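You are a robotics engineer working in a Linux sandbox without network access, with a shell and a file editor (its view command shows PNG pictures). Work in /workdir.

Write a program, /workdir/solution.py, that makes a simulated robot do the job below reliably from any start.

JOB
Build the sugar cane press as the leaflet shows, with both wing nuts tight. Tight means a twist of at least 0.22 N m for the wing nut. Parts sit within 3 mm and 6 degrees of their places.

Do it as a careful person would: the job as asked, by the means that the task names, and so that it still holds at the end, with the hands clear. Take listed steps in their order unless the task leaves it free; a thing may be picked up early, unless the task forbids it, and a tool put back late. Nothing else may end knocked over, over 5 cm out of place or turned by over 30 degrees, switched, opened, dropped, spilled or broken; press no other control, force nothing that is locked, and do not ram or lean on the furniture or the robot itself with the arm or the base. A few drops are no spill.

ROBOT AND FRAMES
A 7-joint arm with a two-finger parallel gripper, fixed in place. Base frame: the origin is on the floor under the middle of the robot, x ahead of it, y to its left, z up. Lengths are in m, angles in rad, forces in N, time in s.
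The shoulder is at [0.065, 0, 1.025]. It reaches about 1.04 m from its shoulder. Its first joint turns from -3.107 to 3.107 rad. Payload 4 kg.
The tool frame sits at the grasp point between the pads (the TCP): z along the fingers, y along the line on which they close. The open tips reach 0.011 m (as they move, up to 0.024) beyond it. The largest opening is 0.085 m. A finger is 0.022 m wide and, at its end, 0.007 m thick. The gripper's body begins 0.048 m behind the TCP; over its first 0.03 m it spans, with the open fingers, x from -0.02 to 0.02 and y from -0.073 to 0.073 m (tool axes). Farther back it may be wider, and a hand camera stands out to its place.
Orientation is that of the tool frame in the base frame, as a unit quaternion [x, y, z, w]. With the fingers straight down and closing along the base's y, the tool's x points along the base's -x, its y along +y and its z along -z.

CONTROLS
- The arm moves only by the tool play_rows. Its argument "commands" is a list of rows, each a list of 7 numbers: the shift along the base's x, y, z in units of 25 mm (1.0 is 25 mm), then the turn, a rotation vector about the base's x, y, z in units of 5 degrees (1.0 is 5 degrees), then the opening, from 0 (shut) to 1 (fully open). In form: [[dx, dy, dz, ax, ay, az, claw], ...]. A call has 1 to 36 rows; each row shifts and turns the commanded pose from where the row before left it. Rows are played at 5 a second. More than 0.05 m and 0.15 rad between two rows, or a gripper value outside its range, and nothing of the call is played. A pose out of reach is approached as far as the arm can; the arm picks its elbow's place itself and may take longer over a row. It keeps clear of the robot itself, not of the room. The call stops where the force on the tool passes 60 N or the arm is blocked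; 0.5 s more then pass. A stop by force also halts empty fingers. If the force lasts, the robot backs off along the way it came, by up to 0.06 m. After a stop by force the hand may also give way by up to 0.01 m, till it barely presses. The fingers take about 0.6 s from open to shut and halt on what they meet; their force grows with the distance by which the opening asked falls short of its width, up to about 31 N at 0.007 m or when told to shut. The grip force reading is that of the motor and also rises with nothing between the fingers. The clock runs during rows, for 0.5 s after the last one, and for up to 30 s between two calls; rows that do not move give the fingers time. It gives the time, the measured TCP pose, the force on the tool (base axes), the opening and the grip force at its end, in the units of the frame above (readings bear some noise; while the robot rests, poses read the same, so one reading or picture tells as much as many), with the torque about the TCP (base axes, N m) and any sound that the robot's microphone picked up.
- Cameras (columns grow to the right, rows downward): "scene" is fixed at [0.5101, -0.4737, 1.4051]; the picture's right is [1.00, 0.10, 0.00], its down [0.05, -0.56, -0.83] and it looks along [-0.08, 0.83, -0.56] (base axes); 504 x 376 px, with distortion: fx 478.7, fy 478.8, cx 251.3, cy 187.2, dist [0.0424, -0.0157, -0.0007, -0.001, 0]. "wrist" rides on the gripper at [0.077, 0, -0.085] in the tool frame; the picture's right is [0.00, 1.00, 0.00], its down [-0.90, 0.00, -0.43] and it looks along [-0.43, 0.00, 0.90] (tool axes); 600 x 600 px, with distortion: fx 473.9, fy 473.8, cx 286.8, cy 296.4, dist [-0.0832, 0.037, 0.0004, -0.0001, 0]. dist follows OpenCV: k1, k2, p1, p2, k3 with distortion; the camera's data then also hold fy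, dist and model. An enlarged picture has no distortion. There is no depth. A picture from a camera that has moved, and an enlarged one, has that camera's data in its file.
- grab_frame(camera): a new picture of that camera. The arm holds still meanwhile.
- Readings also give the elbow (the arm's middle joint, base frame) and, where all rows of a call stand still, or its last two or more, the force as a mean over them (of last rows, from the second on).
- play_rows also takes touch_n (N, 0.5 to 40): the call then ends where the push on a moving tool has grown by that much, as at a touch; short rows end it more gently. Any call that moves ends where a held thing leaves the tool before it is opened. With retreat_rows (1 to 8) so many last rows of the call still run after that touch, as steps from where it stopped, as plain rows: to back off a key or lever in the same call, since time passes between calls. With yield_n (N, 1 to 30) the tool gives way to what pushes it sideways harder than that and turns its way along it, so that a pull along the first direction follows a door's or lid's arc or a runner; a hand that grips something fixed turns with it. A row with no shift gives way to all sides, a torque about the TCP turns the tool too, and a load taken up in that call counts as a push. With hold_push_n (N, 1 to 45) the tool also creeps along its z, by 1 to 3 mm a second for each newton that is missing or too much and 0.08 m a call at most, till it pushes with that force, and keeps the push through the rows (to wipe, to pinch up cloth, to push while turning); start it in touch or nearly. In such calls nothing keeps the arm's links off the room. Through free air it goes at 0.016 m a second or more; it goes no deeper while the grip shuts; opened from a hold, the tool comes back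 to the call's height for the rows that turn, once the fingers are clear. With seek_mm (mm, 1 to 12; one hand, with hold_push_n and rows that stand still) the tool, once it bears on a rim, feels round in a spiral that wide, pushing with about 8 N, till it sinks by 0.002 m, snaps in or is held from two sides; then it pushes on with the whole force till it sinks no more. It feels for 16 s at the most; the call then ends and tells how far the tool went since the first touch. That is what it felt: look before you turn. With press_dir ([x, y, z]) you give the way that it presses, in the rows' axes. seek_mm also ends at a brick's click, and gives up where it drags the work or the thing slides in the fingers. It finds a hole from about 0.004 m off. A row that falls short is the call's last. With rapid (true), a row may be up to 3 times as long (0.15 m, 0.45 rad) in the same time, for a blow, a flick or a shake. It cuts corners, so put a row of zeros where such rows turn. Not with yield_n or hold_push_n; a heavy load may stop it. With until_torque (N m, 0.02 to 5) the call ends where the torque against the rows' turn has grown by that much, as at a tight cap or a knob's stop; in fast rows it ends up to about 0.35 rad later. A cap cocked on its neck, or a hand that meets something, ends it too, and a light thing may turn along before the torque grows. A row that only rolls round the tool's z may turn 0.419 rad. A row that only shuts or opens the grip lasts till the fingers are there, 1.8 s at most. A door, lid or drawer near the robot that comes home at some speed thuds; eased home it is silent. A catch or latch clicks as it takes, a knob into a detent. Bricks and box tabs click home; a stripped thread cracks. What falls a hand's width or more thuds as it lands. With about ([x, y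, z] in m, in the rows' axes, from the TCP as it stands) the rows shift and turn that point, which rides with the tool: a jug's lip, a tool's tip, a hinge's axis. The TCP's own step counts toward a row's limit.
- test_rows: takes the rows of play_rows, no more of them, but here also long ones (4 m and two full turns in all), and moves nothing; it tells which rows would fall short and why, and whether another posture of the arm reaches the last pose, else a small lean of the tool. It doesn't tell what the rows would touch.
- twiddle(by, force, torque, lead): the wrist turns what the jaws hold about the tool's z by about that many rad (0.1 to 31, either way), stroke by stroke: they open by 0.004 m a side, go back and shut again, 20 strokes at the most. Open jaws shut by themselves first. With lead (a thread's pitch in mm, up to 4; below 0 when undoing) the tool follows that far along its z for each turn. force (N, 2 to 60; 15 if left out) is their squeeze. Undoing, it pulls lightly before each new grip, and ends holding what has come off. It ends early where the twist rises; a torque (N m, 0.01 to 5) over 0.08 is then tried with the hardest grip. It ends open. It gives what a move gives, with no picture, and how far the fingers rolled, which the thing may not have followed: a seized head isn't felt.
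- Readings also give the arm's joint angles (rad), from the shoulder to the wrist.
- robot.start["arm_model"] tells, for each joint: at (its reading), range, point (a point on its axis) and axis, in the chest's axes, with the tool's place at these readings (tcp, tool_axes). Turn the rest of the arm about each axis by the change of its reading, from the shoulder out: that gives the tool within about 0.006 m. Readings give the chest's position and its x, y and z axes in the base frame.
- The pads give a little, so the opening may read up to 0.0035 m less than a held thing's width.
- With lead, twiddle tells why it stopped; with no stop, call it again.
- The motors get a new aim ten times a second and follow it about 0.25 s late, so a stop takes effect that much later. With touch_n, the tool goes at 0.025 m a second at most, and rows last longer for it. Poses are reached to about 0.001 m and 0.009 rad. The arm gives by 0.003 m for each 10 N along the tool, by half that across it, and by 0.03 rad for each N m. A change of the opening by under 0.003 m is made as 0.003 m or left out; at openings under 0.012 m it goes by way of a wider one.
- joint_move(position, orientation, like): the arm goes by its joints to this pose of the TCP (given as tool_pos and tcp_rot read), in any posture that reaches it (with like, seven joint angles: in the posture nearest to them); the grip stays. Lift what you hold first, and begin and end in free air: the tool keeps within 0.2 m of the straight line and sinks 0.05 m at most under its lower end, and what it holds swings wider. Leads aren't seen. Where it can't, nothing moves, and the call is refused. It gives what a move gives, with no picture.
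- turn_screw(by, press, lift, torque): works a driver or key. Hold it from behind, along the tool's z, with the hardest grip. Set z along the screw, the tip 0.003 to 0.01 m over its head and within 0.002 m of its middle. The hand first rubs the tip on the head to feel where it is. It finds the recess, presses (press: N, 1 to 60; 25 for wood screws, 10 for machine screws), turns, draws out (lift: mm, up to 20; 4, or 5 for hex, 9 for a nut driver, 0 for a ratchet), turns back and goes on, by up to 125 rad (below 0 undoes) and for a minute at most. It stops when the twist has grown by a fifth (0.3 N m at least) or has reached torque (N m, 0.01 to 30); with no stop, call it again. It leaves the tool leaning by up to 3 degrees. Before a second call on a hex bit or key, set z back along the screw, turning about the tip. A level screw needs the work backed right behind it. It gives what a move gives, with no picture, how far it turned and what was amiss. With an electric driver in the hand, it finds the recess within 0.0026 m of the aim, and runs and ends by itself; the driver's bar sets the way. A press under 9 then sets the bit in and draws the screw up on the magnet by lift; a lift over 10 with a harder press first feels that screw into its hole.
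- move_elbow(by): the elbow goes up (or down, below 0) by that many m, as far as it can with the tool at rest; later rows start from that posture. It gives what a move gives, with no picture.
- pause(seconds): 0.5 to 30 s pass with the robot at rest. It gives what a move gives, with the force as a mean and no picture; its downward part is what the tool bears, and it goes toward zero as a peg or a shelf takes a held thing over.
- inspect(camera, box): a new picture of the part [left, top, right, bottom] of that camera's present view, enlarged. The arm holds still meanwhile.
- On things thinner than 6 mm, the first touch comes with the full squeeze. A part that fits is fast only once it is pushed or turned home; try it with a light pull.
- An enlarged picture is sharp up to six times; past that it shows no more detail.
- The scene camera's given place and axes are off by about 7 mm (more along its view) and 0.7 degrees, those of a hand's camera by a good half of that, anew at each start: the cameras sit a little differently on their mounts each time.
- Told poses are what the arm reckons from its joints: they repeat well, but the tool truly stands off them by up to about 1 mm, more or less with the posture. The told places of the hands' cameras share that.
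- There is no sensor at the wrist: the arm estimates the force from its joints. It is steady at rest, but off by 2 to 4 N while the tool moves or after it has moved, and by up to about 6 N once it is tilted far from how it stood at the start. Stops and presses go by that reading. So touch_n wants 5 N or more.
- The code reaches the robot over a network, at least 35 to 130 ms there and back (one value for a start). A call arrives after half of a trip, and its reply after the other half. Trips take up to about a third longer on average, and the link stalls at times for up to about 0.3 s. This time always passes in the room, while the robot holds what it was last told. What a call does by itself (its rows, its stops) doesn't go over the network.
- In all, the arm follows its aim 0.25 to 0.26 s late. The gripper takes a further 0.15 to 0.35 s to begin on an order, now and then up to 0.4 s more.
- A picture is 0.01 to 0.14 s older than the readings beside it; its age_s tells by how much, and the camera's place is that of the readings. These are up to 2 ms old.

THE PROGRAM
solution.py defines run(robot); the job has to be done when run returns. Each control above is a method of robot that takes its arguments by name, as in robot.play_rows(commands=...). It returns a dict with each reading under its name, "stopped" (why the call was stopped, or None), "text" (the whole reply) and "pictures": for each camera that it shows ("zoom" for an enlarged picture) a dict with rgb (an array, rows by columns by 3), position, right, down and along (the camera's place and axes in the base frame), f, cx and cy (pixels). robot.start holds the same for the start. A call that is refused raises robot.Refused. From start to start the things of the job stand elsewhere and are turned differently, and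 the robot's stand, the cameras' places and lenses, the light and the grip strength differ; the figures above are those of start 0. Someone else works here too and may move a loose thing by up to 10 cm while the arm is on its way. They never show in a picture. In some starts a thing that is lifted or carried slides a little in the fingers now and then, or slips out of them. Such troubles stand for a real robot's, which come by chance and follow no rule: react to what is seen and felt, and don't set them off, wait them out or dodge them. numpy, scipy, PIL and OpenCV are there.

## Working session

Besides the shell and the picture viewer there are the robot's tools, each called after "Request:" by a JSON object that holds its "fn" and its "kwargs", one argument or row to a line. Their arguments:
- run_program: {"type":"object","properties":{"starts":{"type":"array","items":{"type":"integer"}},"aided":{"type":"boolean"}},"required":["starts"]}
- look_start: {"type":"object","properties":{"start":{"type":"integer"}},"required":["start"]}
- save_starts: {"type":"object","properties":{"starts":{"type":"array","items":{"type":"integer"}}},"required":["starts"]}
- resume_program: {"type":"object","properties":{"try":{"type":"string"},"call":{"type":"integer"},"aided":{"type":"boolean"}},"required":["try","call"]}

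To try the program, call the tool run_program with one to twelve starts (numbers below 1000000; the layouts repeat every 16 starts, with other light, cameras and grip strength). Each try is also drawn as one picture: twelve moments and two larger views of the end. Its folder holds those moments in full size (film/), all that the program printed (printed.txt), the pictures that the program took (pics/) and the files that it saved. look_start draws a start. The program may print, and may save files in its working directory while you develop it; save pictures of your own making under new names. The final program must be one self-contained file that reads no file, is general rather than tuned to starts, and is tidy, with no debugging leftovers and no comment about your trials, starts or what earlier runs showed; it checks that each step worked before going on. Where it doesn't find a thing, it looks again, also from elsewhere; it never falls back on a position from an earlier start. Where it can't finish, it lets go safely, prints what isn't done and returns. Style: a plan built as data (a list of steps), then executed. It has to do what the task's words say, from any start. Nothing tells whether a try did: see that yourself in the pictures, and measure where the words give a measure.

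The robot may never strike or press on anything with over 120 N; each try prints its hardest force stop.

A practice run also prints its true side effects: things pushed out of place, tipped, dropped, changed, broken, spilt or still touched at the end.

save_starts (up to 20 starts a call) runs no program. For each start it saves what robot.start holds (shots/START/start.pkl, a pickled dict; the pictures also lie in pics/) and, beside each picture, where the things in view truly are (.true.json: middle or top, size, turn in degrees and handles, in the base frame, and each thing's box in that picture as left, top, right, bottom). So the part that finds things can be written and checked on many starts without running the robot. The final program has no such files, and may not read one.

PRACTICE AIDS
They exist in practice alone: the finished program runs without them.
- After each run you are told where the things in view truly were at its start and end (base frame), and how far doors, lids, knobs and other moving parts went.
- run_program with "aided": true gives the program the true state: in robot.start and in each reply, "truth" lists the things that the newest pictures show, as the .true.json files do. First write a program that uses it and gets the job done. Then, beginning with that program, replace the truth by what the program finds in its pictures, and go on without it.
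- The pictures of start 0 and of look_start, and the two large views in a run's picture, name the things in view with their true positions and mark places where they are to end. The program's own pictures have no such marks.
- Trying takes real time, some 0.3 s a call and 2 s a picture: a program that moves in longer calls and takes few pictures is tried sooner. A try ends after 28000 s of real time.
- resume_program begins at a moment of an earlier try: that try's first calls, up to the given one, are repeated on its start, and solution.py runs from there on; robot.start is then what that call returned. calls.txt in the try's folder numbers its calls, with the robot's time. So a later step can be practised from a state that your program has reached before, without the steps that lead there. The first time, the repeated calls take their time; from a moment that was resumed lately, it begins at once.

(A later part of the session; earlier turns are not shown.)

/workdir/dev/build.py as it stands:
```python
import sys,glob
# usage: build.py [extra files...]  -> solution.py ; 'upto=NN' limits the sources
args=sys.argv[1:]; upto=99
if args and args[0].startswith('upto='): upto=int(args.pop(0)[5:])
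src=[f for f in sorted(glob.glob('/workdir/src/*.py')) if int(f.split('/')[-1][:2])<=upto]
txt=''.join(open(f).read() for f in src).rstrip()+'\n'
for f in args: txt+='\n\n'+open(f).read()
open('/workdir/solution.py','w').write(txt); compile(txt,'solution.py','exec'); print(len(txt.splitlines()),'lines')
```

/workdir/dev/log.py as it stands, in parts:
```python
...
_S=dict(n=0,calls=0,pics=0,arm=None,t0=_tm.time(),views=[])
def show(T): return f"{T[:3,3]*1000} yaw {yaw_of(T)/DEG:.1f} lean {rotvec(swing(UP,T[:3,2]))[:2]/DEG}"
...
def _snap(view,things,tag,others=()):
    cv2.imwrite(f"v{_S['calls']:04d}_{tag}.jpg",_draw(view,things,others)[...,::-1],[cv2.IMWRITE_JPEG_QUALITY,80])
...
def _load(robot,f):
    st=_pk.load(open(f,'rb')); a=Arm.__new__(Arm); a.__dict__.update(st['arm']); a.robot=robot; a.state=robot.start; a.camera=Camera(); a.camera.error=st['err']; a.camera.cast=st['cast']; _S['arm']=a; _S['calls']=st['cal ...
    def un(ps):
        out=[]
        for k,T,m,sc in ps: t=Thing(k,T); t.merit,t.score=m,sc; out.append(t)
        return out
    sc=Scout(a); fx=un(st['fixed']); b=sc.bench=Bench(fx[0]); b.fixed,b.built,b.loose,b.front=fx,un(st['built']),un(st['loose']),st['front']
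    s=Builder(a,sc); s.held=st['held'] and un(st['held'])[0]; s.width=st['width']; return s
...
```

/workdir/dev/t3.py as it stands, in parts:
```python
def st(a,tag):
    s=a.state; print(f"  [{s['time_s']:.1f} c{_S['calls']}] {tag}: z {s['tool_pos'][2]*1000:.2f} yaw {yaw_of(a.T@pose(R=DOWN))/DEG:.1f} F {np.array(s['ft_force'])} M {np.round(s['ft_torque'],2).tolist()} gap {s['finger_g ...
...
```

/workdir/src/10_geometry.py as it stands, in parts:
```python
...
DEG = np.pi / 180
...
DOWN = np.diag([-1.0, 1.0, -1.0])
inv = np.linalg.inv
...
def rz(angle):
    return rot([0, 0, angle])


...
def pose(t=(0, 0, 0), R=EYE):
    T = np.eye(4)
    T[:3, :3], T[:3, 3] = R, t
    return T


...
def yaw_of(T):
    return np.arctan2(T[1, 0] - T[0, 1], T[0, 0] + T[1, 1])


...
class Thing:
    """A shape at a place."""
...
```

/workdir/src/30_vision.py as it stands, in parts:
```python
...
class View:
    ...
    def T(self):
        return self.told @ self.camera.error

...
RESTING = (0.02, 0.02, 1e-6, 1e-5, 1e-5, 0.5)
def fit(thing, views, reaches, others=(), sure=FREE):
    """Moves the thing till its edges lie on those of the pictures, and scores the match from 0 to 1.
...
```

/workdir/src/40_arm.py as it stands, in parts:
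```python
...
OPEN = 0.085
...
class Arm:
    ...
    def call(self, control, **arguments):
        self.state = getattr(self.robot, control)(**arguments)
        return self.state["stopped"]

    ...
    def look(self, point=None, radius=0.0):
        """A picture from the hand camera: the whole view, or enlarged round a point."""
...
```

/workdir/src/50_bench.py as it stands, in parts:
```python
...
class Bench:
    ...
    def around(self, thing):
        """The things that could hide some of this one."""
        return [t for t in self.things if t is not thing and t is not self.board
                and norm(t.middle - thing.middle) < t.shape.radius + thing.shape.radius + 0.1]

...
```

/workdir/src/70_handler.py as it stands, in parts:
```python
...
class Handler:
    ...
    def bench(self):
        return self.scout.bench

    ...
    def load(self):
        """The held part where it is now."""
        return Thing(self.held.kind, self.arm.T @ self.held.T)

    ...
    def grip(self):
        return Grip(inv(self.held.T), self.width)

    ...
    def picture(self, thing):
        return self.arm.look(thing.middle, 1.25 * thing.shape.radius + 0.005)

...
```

Request:
{"fn": "resume_program", "kwargs": {
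  "try": "031_start3",
  "call": 496
}}

```text
start 3: the program ran to its end; ended at 703 s after 80 calls; force stops 0; side effects: none; picture: runs/033_start3/film.png
truly, at the start (base frame, m): red press base middle [0.4, 0.357, 0.817], turned -45.0 degrees; brass bush middle [-0.002, 0.525, 0.762], turned -54.0 degrees; brass bush middle [0.077, 0.588, 0.762], turned -28.0 degrees; fluted roller middle [0.171, 0.569, 0.816], turned -12.0 degrees; iron gear middle [0.664, 0.025, 0.758], turned -129.0 degrees; brass bush middle [0.104, 0.644, 0.762], turned 134.0 degrees; brass bush middle [0.103, 0.534, 0.762], turned 117.0 degrees; fluted roller middle [0.422, 0.515, 0.816], turned 125.0 degrees; iron gear middle [0.416, 0.072, 0.758], turned 167.0 degrees; brass bush middle [0.25, 0.559, 0.762], turned -49.0 degrees; brass bush middle [0.201, 0.655, 0.762], turned -148.0 degrees; fluted roller middle [0.327, 0.556, 0.816], turned -155.0 degrees; iron gear middle [0.538, 0.054, 0.758], turned 68.0 degrees; red top plate middle [0.647, 0.223, 0.766], turned -45.0 degrees; turning bar middle [0.293, 0.251, 0.787], turned -45.0 degrees; wing nut middle [0.567, 0.374, 0.76], turned 37.0 degrees
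truly, at the end (base frame, m): red press base middle [0.4, 0.357, 0.817], turned -45.0 degrees; brass bush middle [0.417, 0.331, 0.866], turned -56.0 degrees; brass bush middle [0.418, 0.375, 0.866], turned -53.0 degrees; fluted roller middle [0.417, 0.332, 0.84], turned -34.0 degrees; iron gear middle [0.664, 0.025, 0.758], turned -129.0 degrees; fluted roller middle [0.418, 0.374, 0.84], turned 136.0 degrees; iron gear middle [0.416, 0.072, 0.758], turned 167.0 degrees; iron gear middle [0.538, 0.054, 0.758], turned 68.0 degrees; red top plate middle [0.407, 0.364, 0.862], turned -45.0 degrees; turning bar middle [0.294, 0.251, 0.787], turned -45.0 degrees; wing nut middle [0.472, 0.299, 0.879], turned 108.0 degrees; wing nut middle [0.491, -0.039, 0.749], turned 63.0 degrees; green work board middle [0.375, 0.332, 0.756], turned -45.0 degrees; bar rest middle [0.296, 0.254, 0.762], turned -45.0 degrees
6, 0.19] gap 38.1 q7 1.04 q3 -1.62 
  [666.5 c550] fwd: z 900.20 yaw 143.5 F [-1.3  2.4  1.1] M [0.59, -0.45, 0.08] gap 38.1 q7 -1.86 q3 -1.10 
  [673.8 c554] back: z 900.00 yaw -36.5 F [-0.1  0.4  1.7] M [0.13, -0.15, 0.07] gap 38.1 q7 1.02 q3 -1.64 
  [678.6 c555] fwd: z 899.70 yaw 143.6 F [-0.6  1.3  1.9] M [0.63, -0.39, 0.1] gap 38.1 q7 -1.88 q3 -1.13 
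  [686.1 c559] back: z 899.60 yaw -36.5 F [1.8 1.7 1.9] M [0.06, -0.18, 0.04] gap 38.1 q7 1.01 q3 -1.67 
[690s c560]    call play_rows stop: stopped in row 15: the torque grew by the amount asked; the commanded pose is now the meas F [-1.2 -2.6  1.5] gap 38.1 q3 -1.36 
  [690.0 c560] fwd: z 898.90 yaw -158.7 F [-1.2 -2.6  1.5] M [0.57, -0.14, -0.3] gap 38.1 q7 -0.99 q3 -1.36 stopped in row 15: the torque grew by the amount asked; the 
  [690.8 c561] step: z 898.80 yaw -159.4 F [ 1.4 -1.6  1.1] M [0.52, 0.1, 0.27] gap 38.1 q7 -1.00 q3 -1.36 
  [691.6 c562] step: z 898.80 yaw -160.9 F [ 1.  -0.7  1.6] M [0.27, 0.06, 0.36] gap 38.1 q7 -1.02 q3 -1.35 
  [692.4 c563] step: z 898.80 yaw -162.5 F [ 0.6 -1.2  1.9] M [0.16, -0.07, 0.45] gap 38.1 q7 -1.05 q3 -1.34 
  [693.3 c564] step: z 898.70 yaw -164.2 F [-0.6 -0.9  2.4] M [0.02, -0.1, 0.37] gap 38.1 q7 -1.07 q3 -1.34 
  [694.2 c565] step: z 898.80 yaw -165.9 F [-0.3 -1.9  1.8] M [0.43, 0.0, 0.4] gap 38.1 q7 -1.10 q3 -1.33 
  [695.0 c566] step: z 898.70 yaw -167.8 F [ 0.1 -2.2  1.9] M [0.24, -0.01, 0.47] gap 38.1 q7 -1.14 q3 -1.34 
  [695.8 c567] step: z 898.60 yaw -169.4 F [ 0.  -1.4  1.2] M [0.39, -0.06, 0.5] gap 38.1 q7 -1.16 q3 -1.33 
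  [696.6 c568] step: z 898.60 yaw -171.3 F [ 0.2 -0.9  1.3] M [0.34, -0.12, 0.29] gap 38.1 q7 -1.19 q3 -1.32 
  [697.4 c569] step: z 898.80 yaw -173.0 F [-0.5 -0.1  2.1] M [0.26, -0.19, 0.36] gap 38.1 q7 -1.22 q3 -1.32 
  [698.2 c570] step: z 898.80 yaw -175.1 F [ 0.6 -2.   1.6] M [0.76, -0.05, 0.21] gap 37.6 q7 -1.25 q3 -1.31 
  [699.1 c571] step: z 898.70 yaw -176.7 F [ 0.  -1.2  0.9] M [0.31, -0.05, 0.38] gap 37.6 q7 -1.27 q3 -1.30 
  [699.9 c572] step: z 898.70 yaw -178.5 F [-0.4 -1.3  2.1] M [0.21, -0.17, 0.3] gap 37.2 q7 -1.30 q3 -1.29 
  [700.7 c573] step: z 898.70 yaw 179.5 F [ 0.6 -0.4  1.1] M [0.11, -0.26, 0.14] gap 37.2 q7 -1.33 q3 -1.29 
  [701.5 c574] step: z 898.70 yaw 177.9 F [-0.7 -1.5  1. ] M [0.44, -0.41, 0.1] gap 36.7 q7 -1.36 q3 -1.28 
  [702.7 c575] open: z 898.80 yaw 177.8 F [-0.8 -0.8  0.9] M [0.4, -0.39, 0.04] gap 46.4 q7 -1.36 q3 -1.28 
   nut 0.58 [-0.3 -0.1 -0.5] yaw 153.1 lean [-0.  0.] tool yaw 43
```

```bash
cd /workdir && head -24 runs/033_start3/printed.txt
```

```text
  [542.7 c499] start: z 907.40 yaw -134.5 F [-0.5 -1.   1.7] M [0.2, -0.16, 0.15] gap 38.1 q7 -0.14 q3 -0.59 
  [545.3 c500] fwd: z 906.90 yaw 143.9 F [-0.9  0.8  1.9] M [0.59, -0.29, 0.01] gap 38.1 q7 -1.35 q3 -0.21 
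  [552.2 c504] back: z 906.50 yaw -36.0 F [1.7 0.9 0.7] M [0.22, -0.11, 0.12] gap 38.1 q7 1.24 q3 -1.19 
  [557.0 c505] fwd: z 905.60 yaw 143.5 F [-3.3 -1.4  0.9] M [0.48, -0.38, 0.06] gap 38.1 q7 -1.48 q3 -0.43 
  [564.2 c509] back: z 906.20 yaw -36.4 F [ 0.3 -0.4  0.4] M [0.22, -0.02, 0.19] gap 38.1 q7 1.12 q3 -1.44 
  [569.0 c510] fwd: z 905.40 yaw 143.6 F [-0.7 -0.8  2.3] M [0.71, -0.18, 0.1] gap 38.1 q7 -1.68 q3 -0.80 
  [576.2 c514] back: z 905.30 yaw -36.3 F [1.  0.4 0.9] M [0.33, -0.15, 0.12] gap 38.1 q7 1.11 q3 -1.46 
  [581.1 c515] fwd: z 904.40 yaw 143.6 F [-2.  -2.7  0.7] M [0.64, -0.69, 0.15] gap 38.1 q7 -1.70 q3 -0.83 
  [588.4 c519] back: z 904.90 yaw -36.4 F [-1.3 -1.   0.5] M [0.2, -0.25, 0.09] gap 38.1 q7 1.08 q3 -1.49 
  [593.3 c520] fwd: z 904.10 yaw 143.5 F [-0.1 -2.5  1. ] M [0.62, -0.25, 0.02] gap 38.1 q7 -1.73 q3 -0.87 
  [600.7 c524] back: z 904.20 yaw -36.4 F [-0.4 -1.2  1.6] M [0.32, -0.27, 0.03] gap 38.1 q7 1.06 q3 -1.52 
  [605.5 c525] fwd: z 903.40 yaw 143.5 F [-3.6 -3.3  1.4] M [0.42, -0.48, 0.19] gap 38.1 q7 -1.76 q3 -0.91 
  [612.2 c529] back: z 903.30 yaw -36.5 F [-0.3 -0.6  2.1] M [0.05, -0.11, 0.05] gap 38.1 q7 1.06 q3 -1.53 
  [617.0 c530] fwd: z 902.50 yaw 143.5 F [-2.2 -0.8  1.4] M [0.42, -0.06, 0.06] gap 38.1 q7 -1.78 q3 -0.95 
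  [624.5 c534] back: z 902.80 yaw -36.4 F [0.6 1.2 1.9] M [-0.09, -0.1, 0.2] gap 38.1 q7 1.05 q3 -1.55 
  [629.3 c535] fwd: z 902.00 yaw 143.8 F [-2.3 -1.3  2.7] M [0.58, -0.04, 0.05] gap 38.1 q7 -1.80 q3 -0.98 
  [636.7 c539] back: z 902.10 yaw -36.3 F [-0.5 -1.2  1.7] M [0.18, -0.22, 0.25] gap 38.1 q7 1.04 q3 -1.57 
  [642.3 c540] fwd: z 901.50 yaw 143.7 F [-0.6 -1.5  0.2] M [0.53, -0.45, 0.0] gap 38.1 q7 -1.81 q3 -1.01 
  [649.6 c544] back: z 901.60 yaw -36.1 F [-0.7 -0.6  1.5] M [0.07, -0.19, 0.11] gap 38.1 q7 1.04 q3 -1.61 
  [654.4 c545] fwd: z 900.70 yaw 143.7 F [-1.4  0.8  1.2] M [0.65, -0.38, 0.11] gap 38.1 q7 -1.83 q3 -1.06 
  [661.7 c549] back: z 901.10 yaw -36.1 F [ 0.  -1.1  1.9] M [0.22, -0.36, 0.19] gap 38.1 q7 1.04 q3 -1.62 
  [666.5 c550] fwd: z 900.20 yaw 143.5 F [-1.3  2.4  1.1] M [0.59, -0.45, 0.08] gap 38.1 q7 -1.86 q3 -1.10 
  [673.8 c554] back: z 900.00 yaw -36.5 F [-0.1  0.4  1.7] M [0.13, -0.15, 0.07] gap 38.1 q7 1.02 q3 -1.64 
  [678.6 c555] fwd: z 899.70 yaw 143.6 F [-0.6  1.3  1.9] M [0.63, -0.39, 0.1] gap 38.1 q7 -1.88 q3 -1.13 
```

```bash
cd /workdir && cat > dev/t4.py <<'E'
exec(open('/workdir/dev/t3.py').read().split('def run')[0])
def run(robot):
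  try:
    b=_load(robot,'/workdir/runs/030_start3/onstud.pkl'); a=b.arm; S=_pk.load(open('/workdir/runs/030_start3/S.pkl','rb')); _S['calls']=575; b.held=None; a.asked_gap=0.046
    def roll(by,per,**k):
        m=int(np.ceil(abs(by)/per)); z=a.T[:3,2]
        return a.call('play_rows',commands=[[0,0,0,*(z*by/m/(5*DEG)).tolist(),a.asked_gap/OPEN]]*m,**k)
    def see():
        v=b.picture(Thing('nut',S)); n=max((fit(Thing('nut',S@pose(R=rz(t*DEG))),[v],(2,1),b.bench.around(Thing('nut',S)),(2e-4,2e-4,0.02,1e-3,1e-3,0.5)) for t in range(0,180,15)),key=lambda t:t.score); _snap(v,[n],'after')
        base=fit(Thing('base',b.scout.base.T),[a.look(b.scout.base.middle,0.1)],(3,1.5,0.8),b.bench.around(b.scout.base),RESTING)
        print('   nut',round(n.score,2),show(inv(S)@n.T),'tool yaw',round(yaw_of(inv(S)@a.T@pose(R=DOWN))/DEG),'base',show(base.T))
    roll(-110*DEG,0.4); a.grip(0.021); see(); roll(25*DEG,0.2); st(a,'fork')
    for k in range(26):
        roll(0.03,0.03); st(a,'step')
        if k%6==5: see()
        if abs(a.state['ft_torque'][2])>2.5: break
    see()
  except Exception: print(_tb.format_exc()[-600:])
E
python3 dev/build.py dev/log.py dev/t4.py
```

```text
1814 lines
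```

Request:
{"fn": "resume_program", "kwargs": {
  "try": "033_start3",
  "call": 575
}}

```text
start 3: the program ran to its end; ended at 739 s after 41 calls; force stops 0; side effects: tebu nut0 is still touched; picture: runs/034_start3/film.png
truly, at the start (base frame, m): red press base middle [0.4, 0.357, 0.817], turned -45.0 degrees; brass bush middle [-0.002, 0.525, 0.762], turned -54.0 degrees; brass bush middle [0.077, 0.588, 0.762], turned -28.0 degrees; fluted roller middle [0.171, 0.569, 0.816], turned -12.0 degrees; iron gear middle [0.664, 0.025, 0.758], turned -129.0 degrees; brass bush middle [0.104, 0.644, 0.762], turned 134.0 degrees; brass bush middle [0.103, 0.534, 0.762], turned 117.0 degrees; fluted roller middle [0.422, 0.515, 0.816], turned 125.0 degrees; iron gear middle [0.416, 0.072, 0.758], turned 167.0 degrees; brass bush middle [0.25, 0.559, 0.762], turned -49.0 degrees; brass bush middle [0.201, 0.655, 0.762], turned -148.0 degrees; fluted roller middle [0.327, 0.556, 0.816], turned -155.0 degrees; iron gear middle [0.538, 0.054, 0.758], turned 68.0 degrees; red top plate middle [0.647, 0.223, 0.766], turned -45.0 degrees; turning bar middle [0.293, 0.251, 0.787], turned -45.0 degrees; wing nut middle [0.567, 0.374, 0.76], turned 37.0 degrees
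truly, at the end (base frame, m): red press base middle [0.4, 0.357, 0.817], turned -45.0 degrees; brass bush middle [0.417, 0.331, 0.866], turned -56.0 degrees; brass bush middle [0.418, 0.375, 0.866], turned -53.0 degrees; fluted roller middle [0.417, 0.332, 0.84], turned -34.0 degrees; iron gear middle [0.664, 0.025, 0.758], turned -129.0 degrees; fluted roller middle [0.418, 0.374, 0.84], turned 136.0 degrees; iron gear middle [0.416, 0.072, 0.758], turned 167.0 degrees; fluted roller middle [0.374, 0.374, 0.84], turned -122.0 degrees; iron gear middle [0.538, 0.054, 0.758], turned 68.0 degrees; red top plate middle [0.407, 0.364, 0.862], turned -45.0 degrees; turning bar middle [0.294, 0.251, 0.787], turned -45.0 degrees; wing nut middle [0.472, 0.299, 0.879], turned 81.0 degrees; wing nut middle [0.491, -0.039, 0.749], turned 63.0 degrees; green work board middle [0.375, 0.332, 0.756], turned -45.0 degrees; bar rest middle [0.296, 0.254, 0.762], turned -45.0 degrees
base [407.1 363.9 757.5] yaw -44.9 lean [0. 0.]
  [728.0 c605] step: z 898.90 yaw -128.6 F [1.8 0.2 1.4] M [0.18, -0.35, 0.97] gap 20.1 q7 -0.52 q3 -1.47 
  [729.4 c606] step: z 898.80 yaw -129.9 F [ 1.5 -1.4  0.5] M [0.07, -0.43, 1.08] gap 20.4 q7 -0.54 q3 -1.46 
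[730s c607]    call play_rows stop: stopped in row 1: the held thing left the tool; the commanded pose is now the measured one F [-0.7 -2.5  1.5] gap 22.4 q3 -1.45 
  [730.2 c607] step: z 898.40 yaw -132.9 F [-0.7 -2.5  1.5] M [-0.06, -0.21, 0.46] gap 22.4 q7 -0.59 q3 -1.45 stopped in row 1: the held thing left the tool; the commande
[732s c608]    call play_rows stop: stopped in row 1: the held thing left the tool; the commanded pose is now the measured one F [-1.3 -0.6  2.1] gap 22.8 q3 -1.45 
  [731.7 c608] step: z 898.50 yaw -134.1 F [-1.3 -0.6  2.1] M [0.12, -0.23, 0.6] gap 22.8 q7 -0.60 q3 -1.45 stopped in row 1: the held thing left the tool; the commande
[733s c609]    call play_rows stop: stopped in row 1: the held thing left the tool; the commanded pose is now the measured one F [-0.7 -0.7  1.4] gap 22.8 q3 -1.44 
  [733.1 c609] step: z 898.60 yaw -135.4 F [-0.7 -0.7  1.4] M [0.15, -0.3, 0.46] gap 22.8 q7 -0.63 q3 -1.44 stopped in row 1: the held thing left the tool; the commande
[735s c610]    call play_rows stop: stopped in row 1: the held thing left the tool; the commanded pose is now the measured one F [-0.5 -1.2  1.7] gap 23.6 q3 -1.43 
  [734.6 c610] step: z 898.50 yaw -137.3 F [-0.5 -1.2  1.7] M [0.19, -0.29, 0.38] gap 23.6 q7 -0.65 q3 -1.43 stopped in row 1: the held thing left the tool; the commande
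   nut 0.62 [-0.1 -0.  -0.4] yaw 128.0 lean [ 0. -0.] tool yaw 88 base [407.2 363.9 757.5] yaw -45.0 lean [0. 0.]
[737s c613]    call play_rows stop: stopped in row 1: the held thing left the tool; the commanded pose is now the measured one F [-0.9 -0.2  0.2] gap 22.8 q3 -1.42 
  [736.7 c613] step: z 898.50 yaw -138.1 F [-0.9 -0.2  0.2] M [0.09, -0.4, 0.61] gap 22.8 q7 -0.67 q3 -1.42 stopped in row 1: the held thing left the tool; the commande
[738s c614]    call play_rows stop: stopped in row 1: the held thing left the tool; the commanded pose is now the measured one F [-1.   0.2  2.5] gap 26.0 q3 -1.41 
  [738.2 c614] step: z 898.40 yaw -139.9 F [-1.   0.2  2.5] M [0.19, -0.32, 0.05] gap 26.0 q7 -0.69 q3 -1.41 stopped in row 1: the held thing left the tool; the commande
   nut 0.6 [-0.1 -0.  -0.5] yaw 126.5 lean [ 0. -0.] tool yaw 85 base [407.2 363.8 757.5] yaw -44.9 lean [0. 0.]
```

```bash
cd /workdir && head -16 runs/034_start3/printed.txt
```

```text
   nut 0.61 [ 0.2 -0.1  0. ] yaw 152.3 lean [ 0. -0.] tool yaw 153 base [406.1 364.1 757.5] yaw -44.6 lean [0. 0.]
  [708.1 c580] fork: z 899.30 yaw -97.2 F [ 0.3 -0.3  3. ] M [0.14, -0.01, 0.05] gap 21.6 q7 -0.01 q3 -1.56 
  [708.9 c581] step: z 899.20 yaw -98.8 F [-1.5 -0.9  1.3] M [0.11, -0.32, 0.16] gap 21.6 q7 -0.04 q3 -1.55 
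  [709.7 c582] step: z 899.00 yaw -100.6 F [-0.1  0.1  1.7] M [0.05, -0.1, 0.1] gap 21.6 q7 -0.07 q3 -1.55 
  [710.5 c583] step: z 899.00 yaw -102.3 F [-0.9 -1.   0.3] M [0.14, -0.24, -0.12] gap 21.6 q7 -0.09 q3 -1.54 
  [711.3 c584] step: z 899.10 yaw -104.2 F [-0.5 -0.8  2.1] M [0.1, -0.21, 0.02] gap 21.6 q7 -0.13 q3 -1.53 
  [712.1 c585] step: z 899.30 yaw -105.7 F [-0.1 -0.4  1.9] M [0.11, -0.24, 0.08] gap 21.6 q7 -0.15 q3 -1.53 
  [712.9 c586] step: z 898.50 yaw -107.4 F [-0.3 -0.1  1.4] M [0.29, -0.39, 0.04] gap 21.6 q7 -0.17 q3 -1.52 
   nut 0.61 [-0.1 -0.4 -0.3] yaw 153.7 lean [-0.  0.] tool yaw 118 base [406.9 364.3 757.5] yaw -44.9 lean [0. 0.]
  [714.1 c589] step: z 898.60 yaw -109.2 F [ 1.1 -0.1 -0.5] M [0.24, -0.11, 0.13] gap 21.9 q7 -0.20 q3 -1.52 
  [715.5 c590] step: z 898.80 yaw -110.2 F [-0.1 -5.2  1. ] M [0.23, -0.4, 0.57] gap 18.0 q7 -0.22 q3 -1.51 
[716s c591]    call play_rows stop: stopped in row 1: the held thing left the tool; the commanded pose is now the measured one F [ 0.3 -0.7  0.7] gap 22.4 q3 -1.52 
  [716.2 c591] step: z 898.90 yaw -112.7 F [ 0.3 -0.7  0.7] M [0.14, 0.01, 0.15] gap 22.4 q7 -0.26 q3 -1.52 stopped in row 1: the held thing left the tool; the commande
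  [717.0 c592] step: z 899.10 yaw -114.6 F [-0.4 -1.1  0. ] M [0.21, -0.12, 0.11] gap 22.4 q7 -0.29 q3 -1.51 
  [717.8 c593] step: z 899.10 yaw -116.1 F [ 1.8 -0.8  1.2] M [0.3, -0.06, 0.18] gap 22.4 q7 -0.32 q3 -1.51 
  [719.3 c594] step: z 899.30 yaw -116.8 F [ 1.  -1.8  2. ] M [0.21, -0.34, 0.58] gap 17.7 q7 -0.33 q3 -1.50 
```

```bash
cd /workdir && grep -n "confirm\|==\|TOUCH\|: the\|load" runs/024_start3/printed.txt | sed -n '1,200p' | cut -c1-130 | awk 'NR>=1' | grep -v " load " | head -90
```

```text
17:[64s c59] == lower back bush
29:[105s c97]    confirm bush 0.69 shift [0.4 0.  0. ] turn [-0.6  0.5  0. ]
30:[105s c97] == lower left bush
41:[138s c126]    confirm bush 0.68 shift [-0.2  0.1  0. ] turn [-0.5  0.3  0. ]
42:[138s c126] == lower right bush
53:[171s c158]    confirm bush 0.65 shift [ 0.2 -0.6  0. ] turn [-0.9  0.   0. ]
54:[171s c158] == back roller
67:[206s c194]    confirm roller 0.57 shift [ 0.4 -1.2  0. ] turn [-0.1  0.1  1.9]
68:[206s c194] == left roller
78:[236s c224]    confirm roller 0.55 shift [ 0.6 -1.1  0. ] turn [-0.1  0.1  2.8]
79:[236s c224] == right roller
90:[272s c267]    confirm roller 0.57 shift [-0.7  0.3 -0. ] turn [-0.1 -0.   0.2]
91:[272s c267] == top plate
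102:[313s c310]    confirm plate 0.62 shift [ 1.1 -0.5 -0. ] turn [ 0.2 -0.2 -0.2]
103:[313s c310] == upper back bush
114:[348s c338]    confirm bush 0.74 shift [ 0.2 -1.2 -0. ] turn [-0.3  0.7  0. ]
115:[348s c338] == upper left bush
127:[384s c373]    confirm bush 0.74 shift [ 0.9 -1.4 -0. ] turn [-0.6  0.6 -0. ]
128:[384s c373] == upper right bush
138:[415s c396]    guarded15 TOUCH left [ 0.3 -0.4 13.4] F [-0.4 -1.3  1.2]
139:[419s c399]    guarded15 TOUCH left [-0.5 -0.3 13.4] F [-1.  -1.9  1.9]
140:[422s c402]    guarded15 TOUCH left [-0.1 -0.4 13.3] F [-0.3 -0.9  2. ]
141:[426s c405]    guarded15 TOUCH left [ 0.4 -0.5 13.2] F [-0.5 -0.4  1.5]
142:[430s c408]    guarded15 TOUCH left [-0.  -0.2 13.4] F [ 0.  -0.2  3. ]
143:[434s c411]    guarded15 TOUCH left [ 0.2  0.7 13.2] F [-1.7 -0.4  1.2]
144:[437s c414]    guarded15 TOUCH left [-0.6 -0.3 13.1] F [-1.6 -1.1  2.8]
145:[441s c417]    guarded15 TOUCH left [ 0.1 -0.9 13.2] F [-0.6 -1.3  2.1]
146:[445s c420]    guarded15 TOUCH left [ 0.9 -0.9 13.3] F [-0.8 -0.7  2.2]
147:[449s c423]    guarded15 TOUCH left [ 0.1 -0.5 13.5] F [-0.1 -1.1  3.8]
148:[452s c426]    guarded15 TOUCH left [-0.3  0.5 13.2] F [ 1.6 -0.5  2.8]
149:[456s c429]    guarded15 TOUCH left [ 0.5  0.3 13. ] F [-0.3 -0.6  1.6]
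152:[464s c436]    confirm bush 0.70 shift [-0.4  0.2 -0. ] turn [-0.9  0.2  0. ]
153:[464s c436] == back gear
165:[497s c465]    confirm gear 0.75 shift [ 0.9 -1.  -0. ] turn [ 0.  -0.  -0.1]
166:[497s c465] == left gear
183:[535s c501]    confirm gear 0.75 shift [ 0.3 -1.2 -0. ] turn [-0.1  0.1  0. ]
184:[535s c501] == right gear
200:[572s c533]    confirm gear 0.79 shift [-1.  1. -0.] turn [-0.   0.  -0.1]
201:[572s c533] == turning bar
237:turning bar: the turning bar does not go in
242:[646s c602] == turning bar
254:[680s c640]    confirm bar 0.74 shift [-0.5 -0.6  0. ] turn [-0.  -0.2  0.2]
```

```bash
cd /workdir && cat > dev/t5.py <<'E'
exec(open('/workdir/dev/t3.py').read().split('def run')[0])
def run(robot):
  try:
    b=_load(robot,'/workdir/runs/024_start3/ck373.pkl'); a=b.arm; a.asked_gap=0; st(a,'0'); p0=a.T[:3,3]
    a.call('play_rows',commands=[[0]*7]*3,hold_push_n=12,seek_mm=3); st(a,'seek'); print((a.T[:3,3]-p0)*1000,a.state['text'].split('chest axes')[1].split('\n',1)[1])
    a.call('play_rows',commands=[[0]*7]*1); st(a,'rest'); print((a.T[:3,3]-p0)*1000)
    a.grip(0.037); st(a,'open'); print((a.T[:3,3]-p0)*1000)
  except Exception: print(_tb.format_exc()[-600:])
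E
python3 dev/build.py dev/log.py dev/t5.py; sed -n '394,398p' runs/024_start3/calls.txt
```

```text
1804 lines
394 407.9 s play_rows
395 408.9 s play_rows
396 414.7 s play_rows
397 415.5 s play_rows
398 416.3 s play_rows
```

Request:
{"fn": "resume_program", "kwargs": {
  "try": "024_start3",
  "call": 396
}}

```text
start 3: the program ran to its end; ended at 421 s after 3 calls; force stops 0; side effects: none; picture: runs/035_start3/film.png
truly, at the start (base frame, m): red press base middle [0.4, 0.357, 0.817], turned -45.0 degrees; brass bush middle [-0.002, 0.525, 0.762], turned -54.0 degrees; brass bush middle [0.077, 0.588, 0.762], turned -28.0 degrees; fluted roller middle [0.171, 0.569, 0.816], turned -12.0 degrees; iron gear middle [0.664, 0.025, 0.758], turned -129.0 degrees; brass bush middle [0.104, 0.644, 0.762], turned 134.0 degrees; brass bush middle [0.103, 0.534, 0.762], turned 117.0 degrees; fluted roller middle [0.422, 0.515, 0.816], turned 125.0 degrees; iron gear middle [0.416, 0.072, 0.758], turned 167.0 degrees; brass bush middle [0.25, 0.559, 0.762], turned -49.0 degrees; brass bush middle [0.201, 0.655, 0.762], turned -148.0 degrees; fluted roller middle [0.327, 0.556, 0.816], turned -155.0 degrees; iron gear middle [0.538, 0.054, 0.758], turned 68.0 degrees; red top plate middle [0.647, 0.223, 0.766], turned -45.0 degrees; turning bar middle [0.293, 0.251, 0.787], turned -45.0 degrees; wing nut middle [0.567, 0.374, 0.76], turned 37.0 degrees
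truly, at the end (base frame, m): red press base middle [0.4, 0.357, 0.817], turned -45.0 degrees; brass bush middle [0.417, 0.331, 0.866], turned -55.0 degrees; brass bush middle [0.418, 0.374, 0.866], turned -53.0 degrees; fluted roller middle [0.417, 0.331, 0.84], turned -32.0 degrees; iron gear middle [0.664, 0.025, 0.758], turned -129.0 degrees; brass bush middle [0.374, 0.374, 0.866], turned 94.0 degrees; fluted roller middle [0.418, 0.374, 0.84], turned 136.0 degrees; iron gear middle [0.416, 0.072, 0.758], turned 167.0 degrees; fluted roller middle [0.374, 0.374, 0.84], turned -122.0 degrees; iron gear middle [0.538, 0.054, 0.758], turned 68.0 degrees; red top plate middle [0.406, 0.363, 0.862], turned -45.0 degrees; turning bar middle [0.293, 0.251, 0.787], turned -45.0 degrees; wing nut middle [0.565, 0.372, 0.76], turned 37.0 degrees; wing nut middle [0.492, -0.038, 0.75], turned 61.0 degrees; green work board middle [0.375, 0.332, 0.756], turned -45.0 degrees; bar rest middle [0.296, 0.254, 0.762], turned -45.0 degrees
  [414.7 c373] 0: z 903.60 yaw -78.3 F [-0.4 -1.3  1.2] M [0.23, -0.13, 0.01] gap 29.6 q7 0.98 q3 -0.07 stopped in row 26: the force on the tool changed by as much 
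[419s c374]    call play_rows stop: stopped in row 3: it sank and bears again, or is held from two sides; the commanded pose i F [0.4 1.  2.2] gap 29.6 q3 -0.08 
  [419.0 c374] seek: z 892.30 yaw -78.2 F [0.4 1.  2.2] M [-0.14, -0.08, 0.12] gap 29.6 q7 0.98 q3 -0.08 stopped in row 3: it sank and bears again, or is held from t
[ -0.1  -1.8 -11.3] stopped in row 3: it sank and bears again, or is held from two sides; the commanded pose is now the measured one
  [419.8 c375] rest: z 892.40 yaw -78.2 F [-0.2  0.9  2.5] M [-0.13, -0.1, 0.12] gap 29.6 q7 0.98 q3 -0.08 
[  0.   -1.8 -11.2]
  [421.0 c376] open: z 892.30 yaw -78.2 F [0.1 0.5 1.7] M [-0.15, -0.09, 0.11] gap 36.7 q7 0.98 q3 -0.08 
[  0.   -1.8 -11.3]
```

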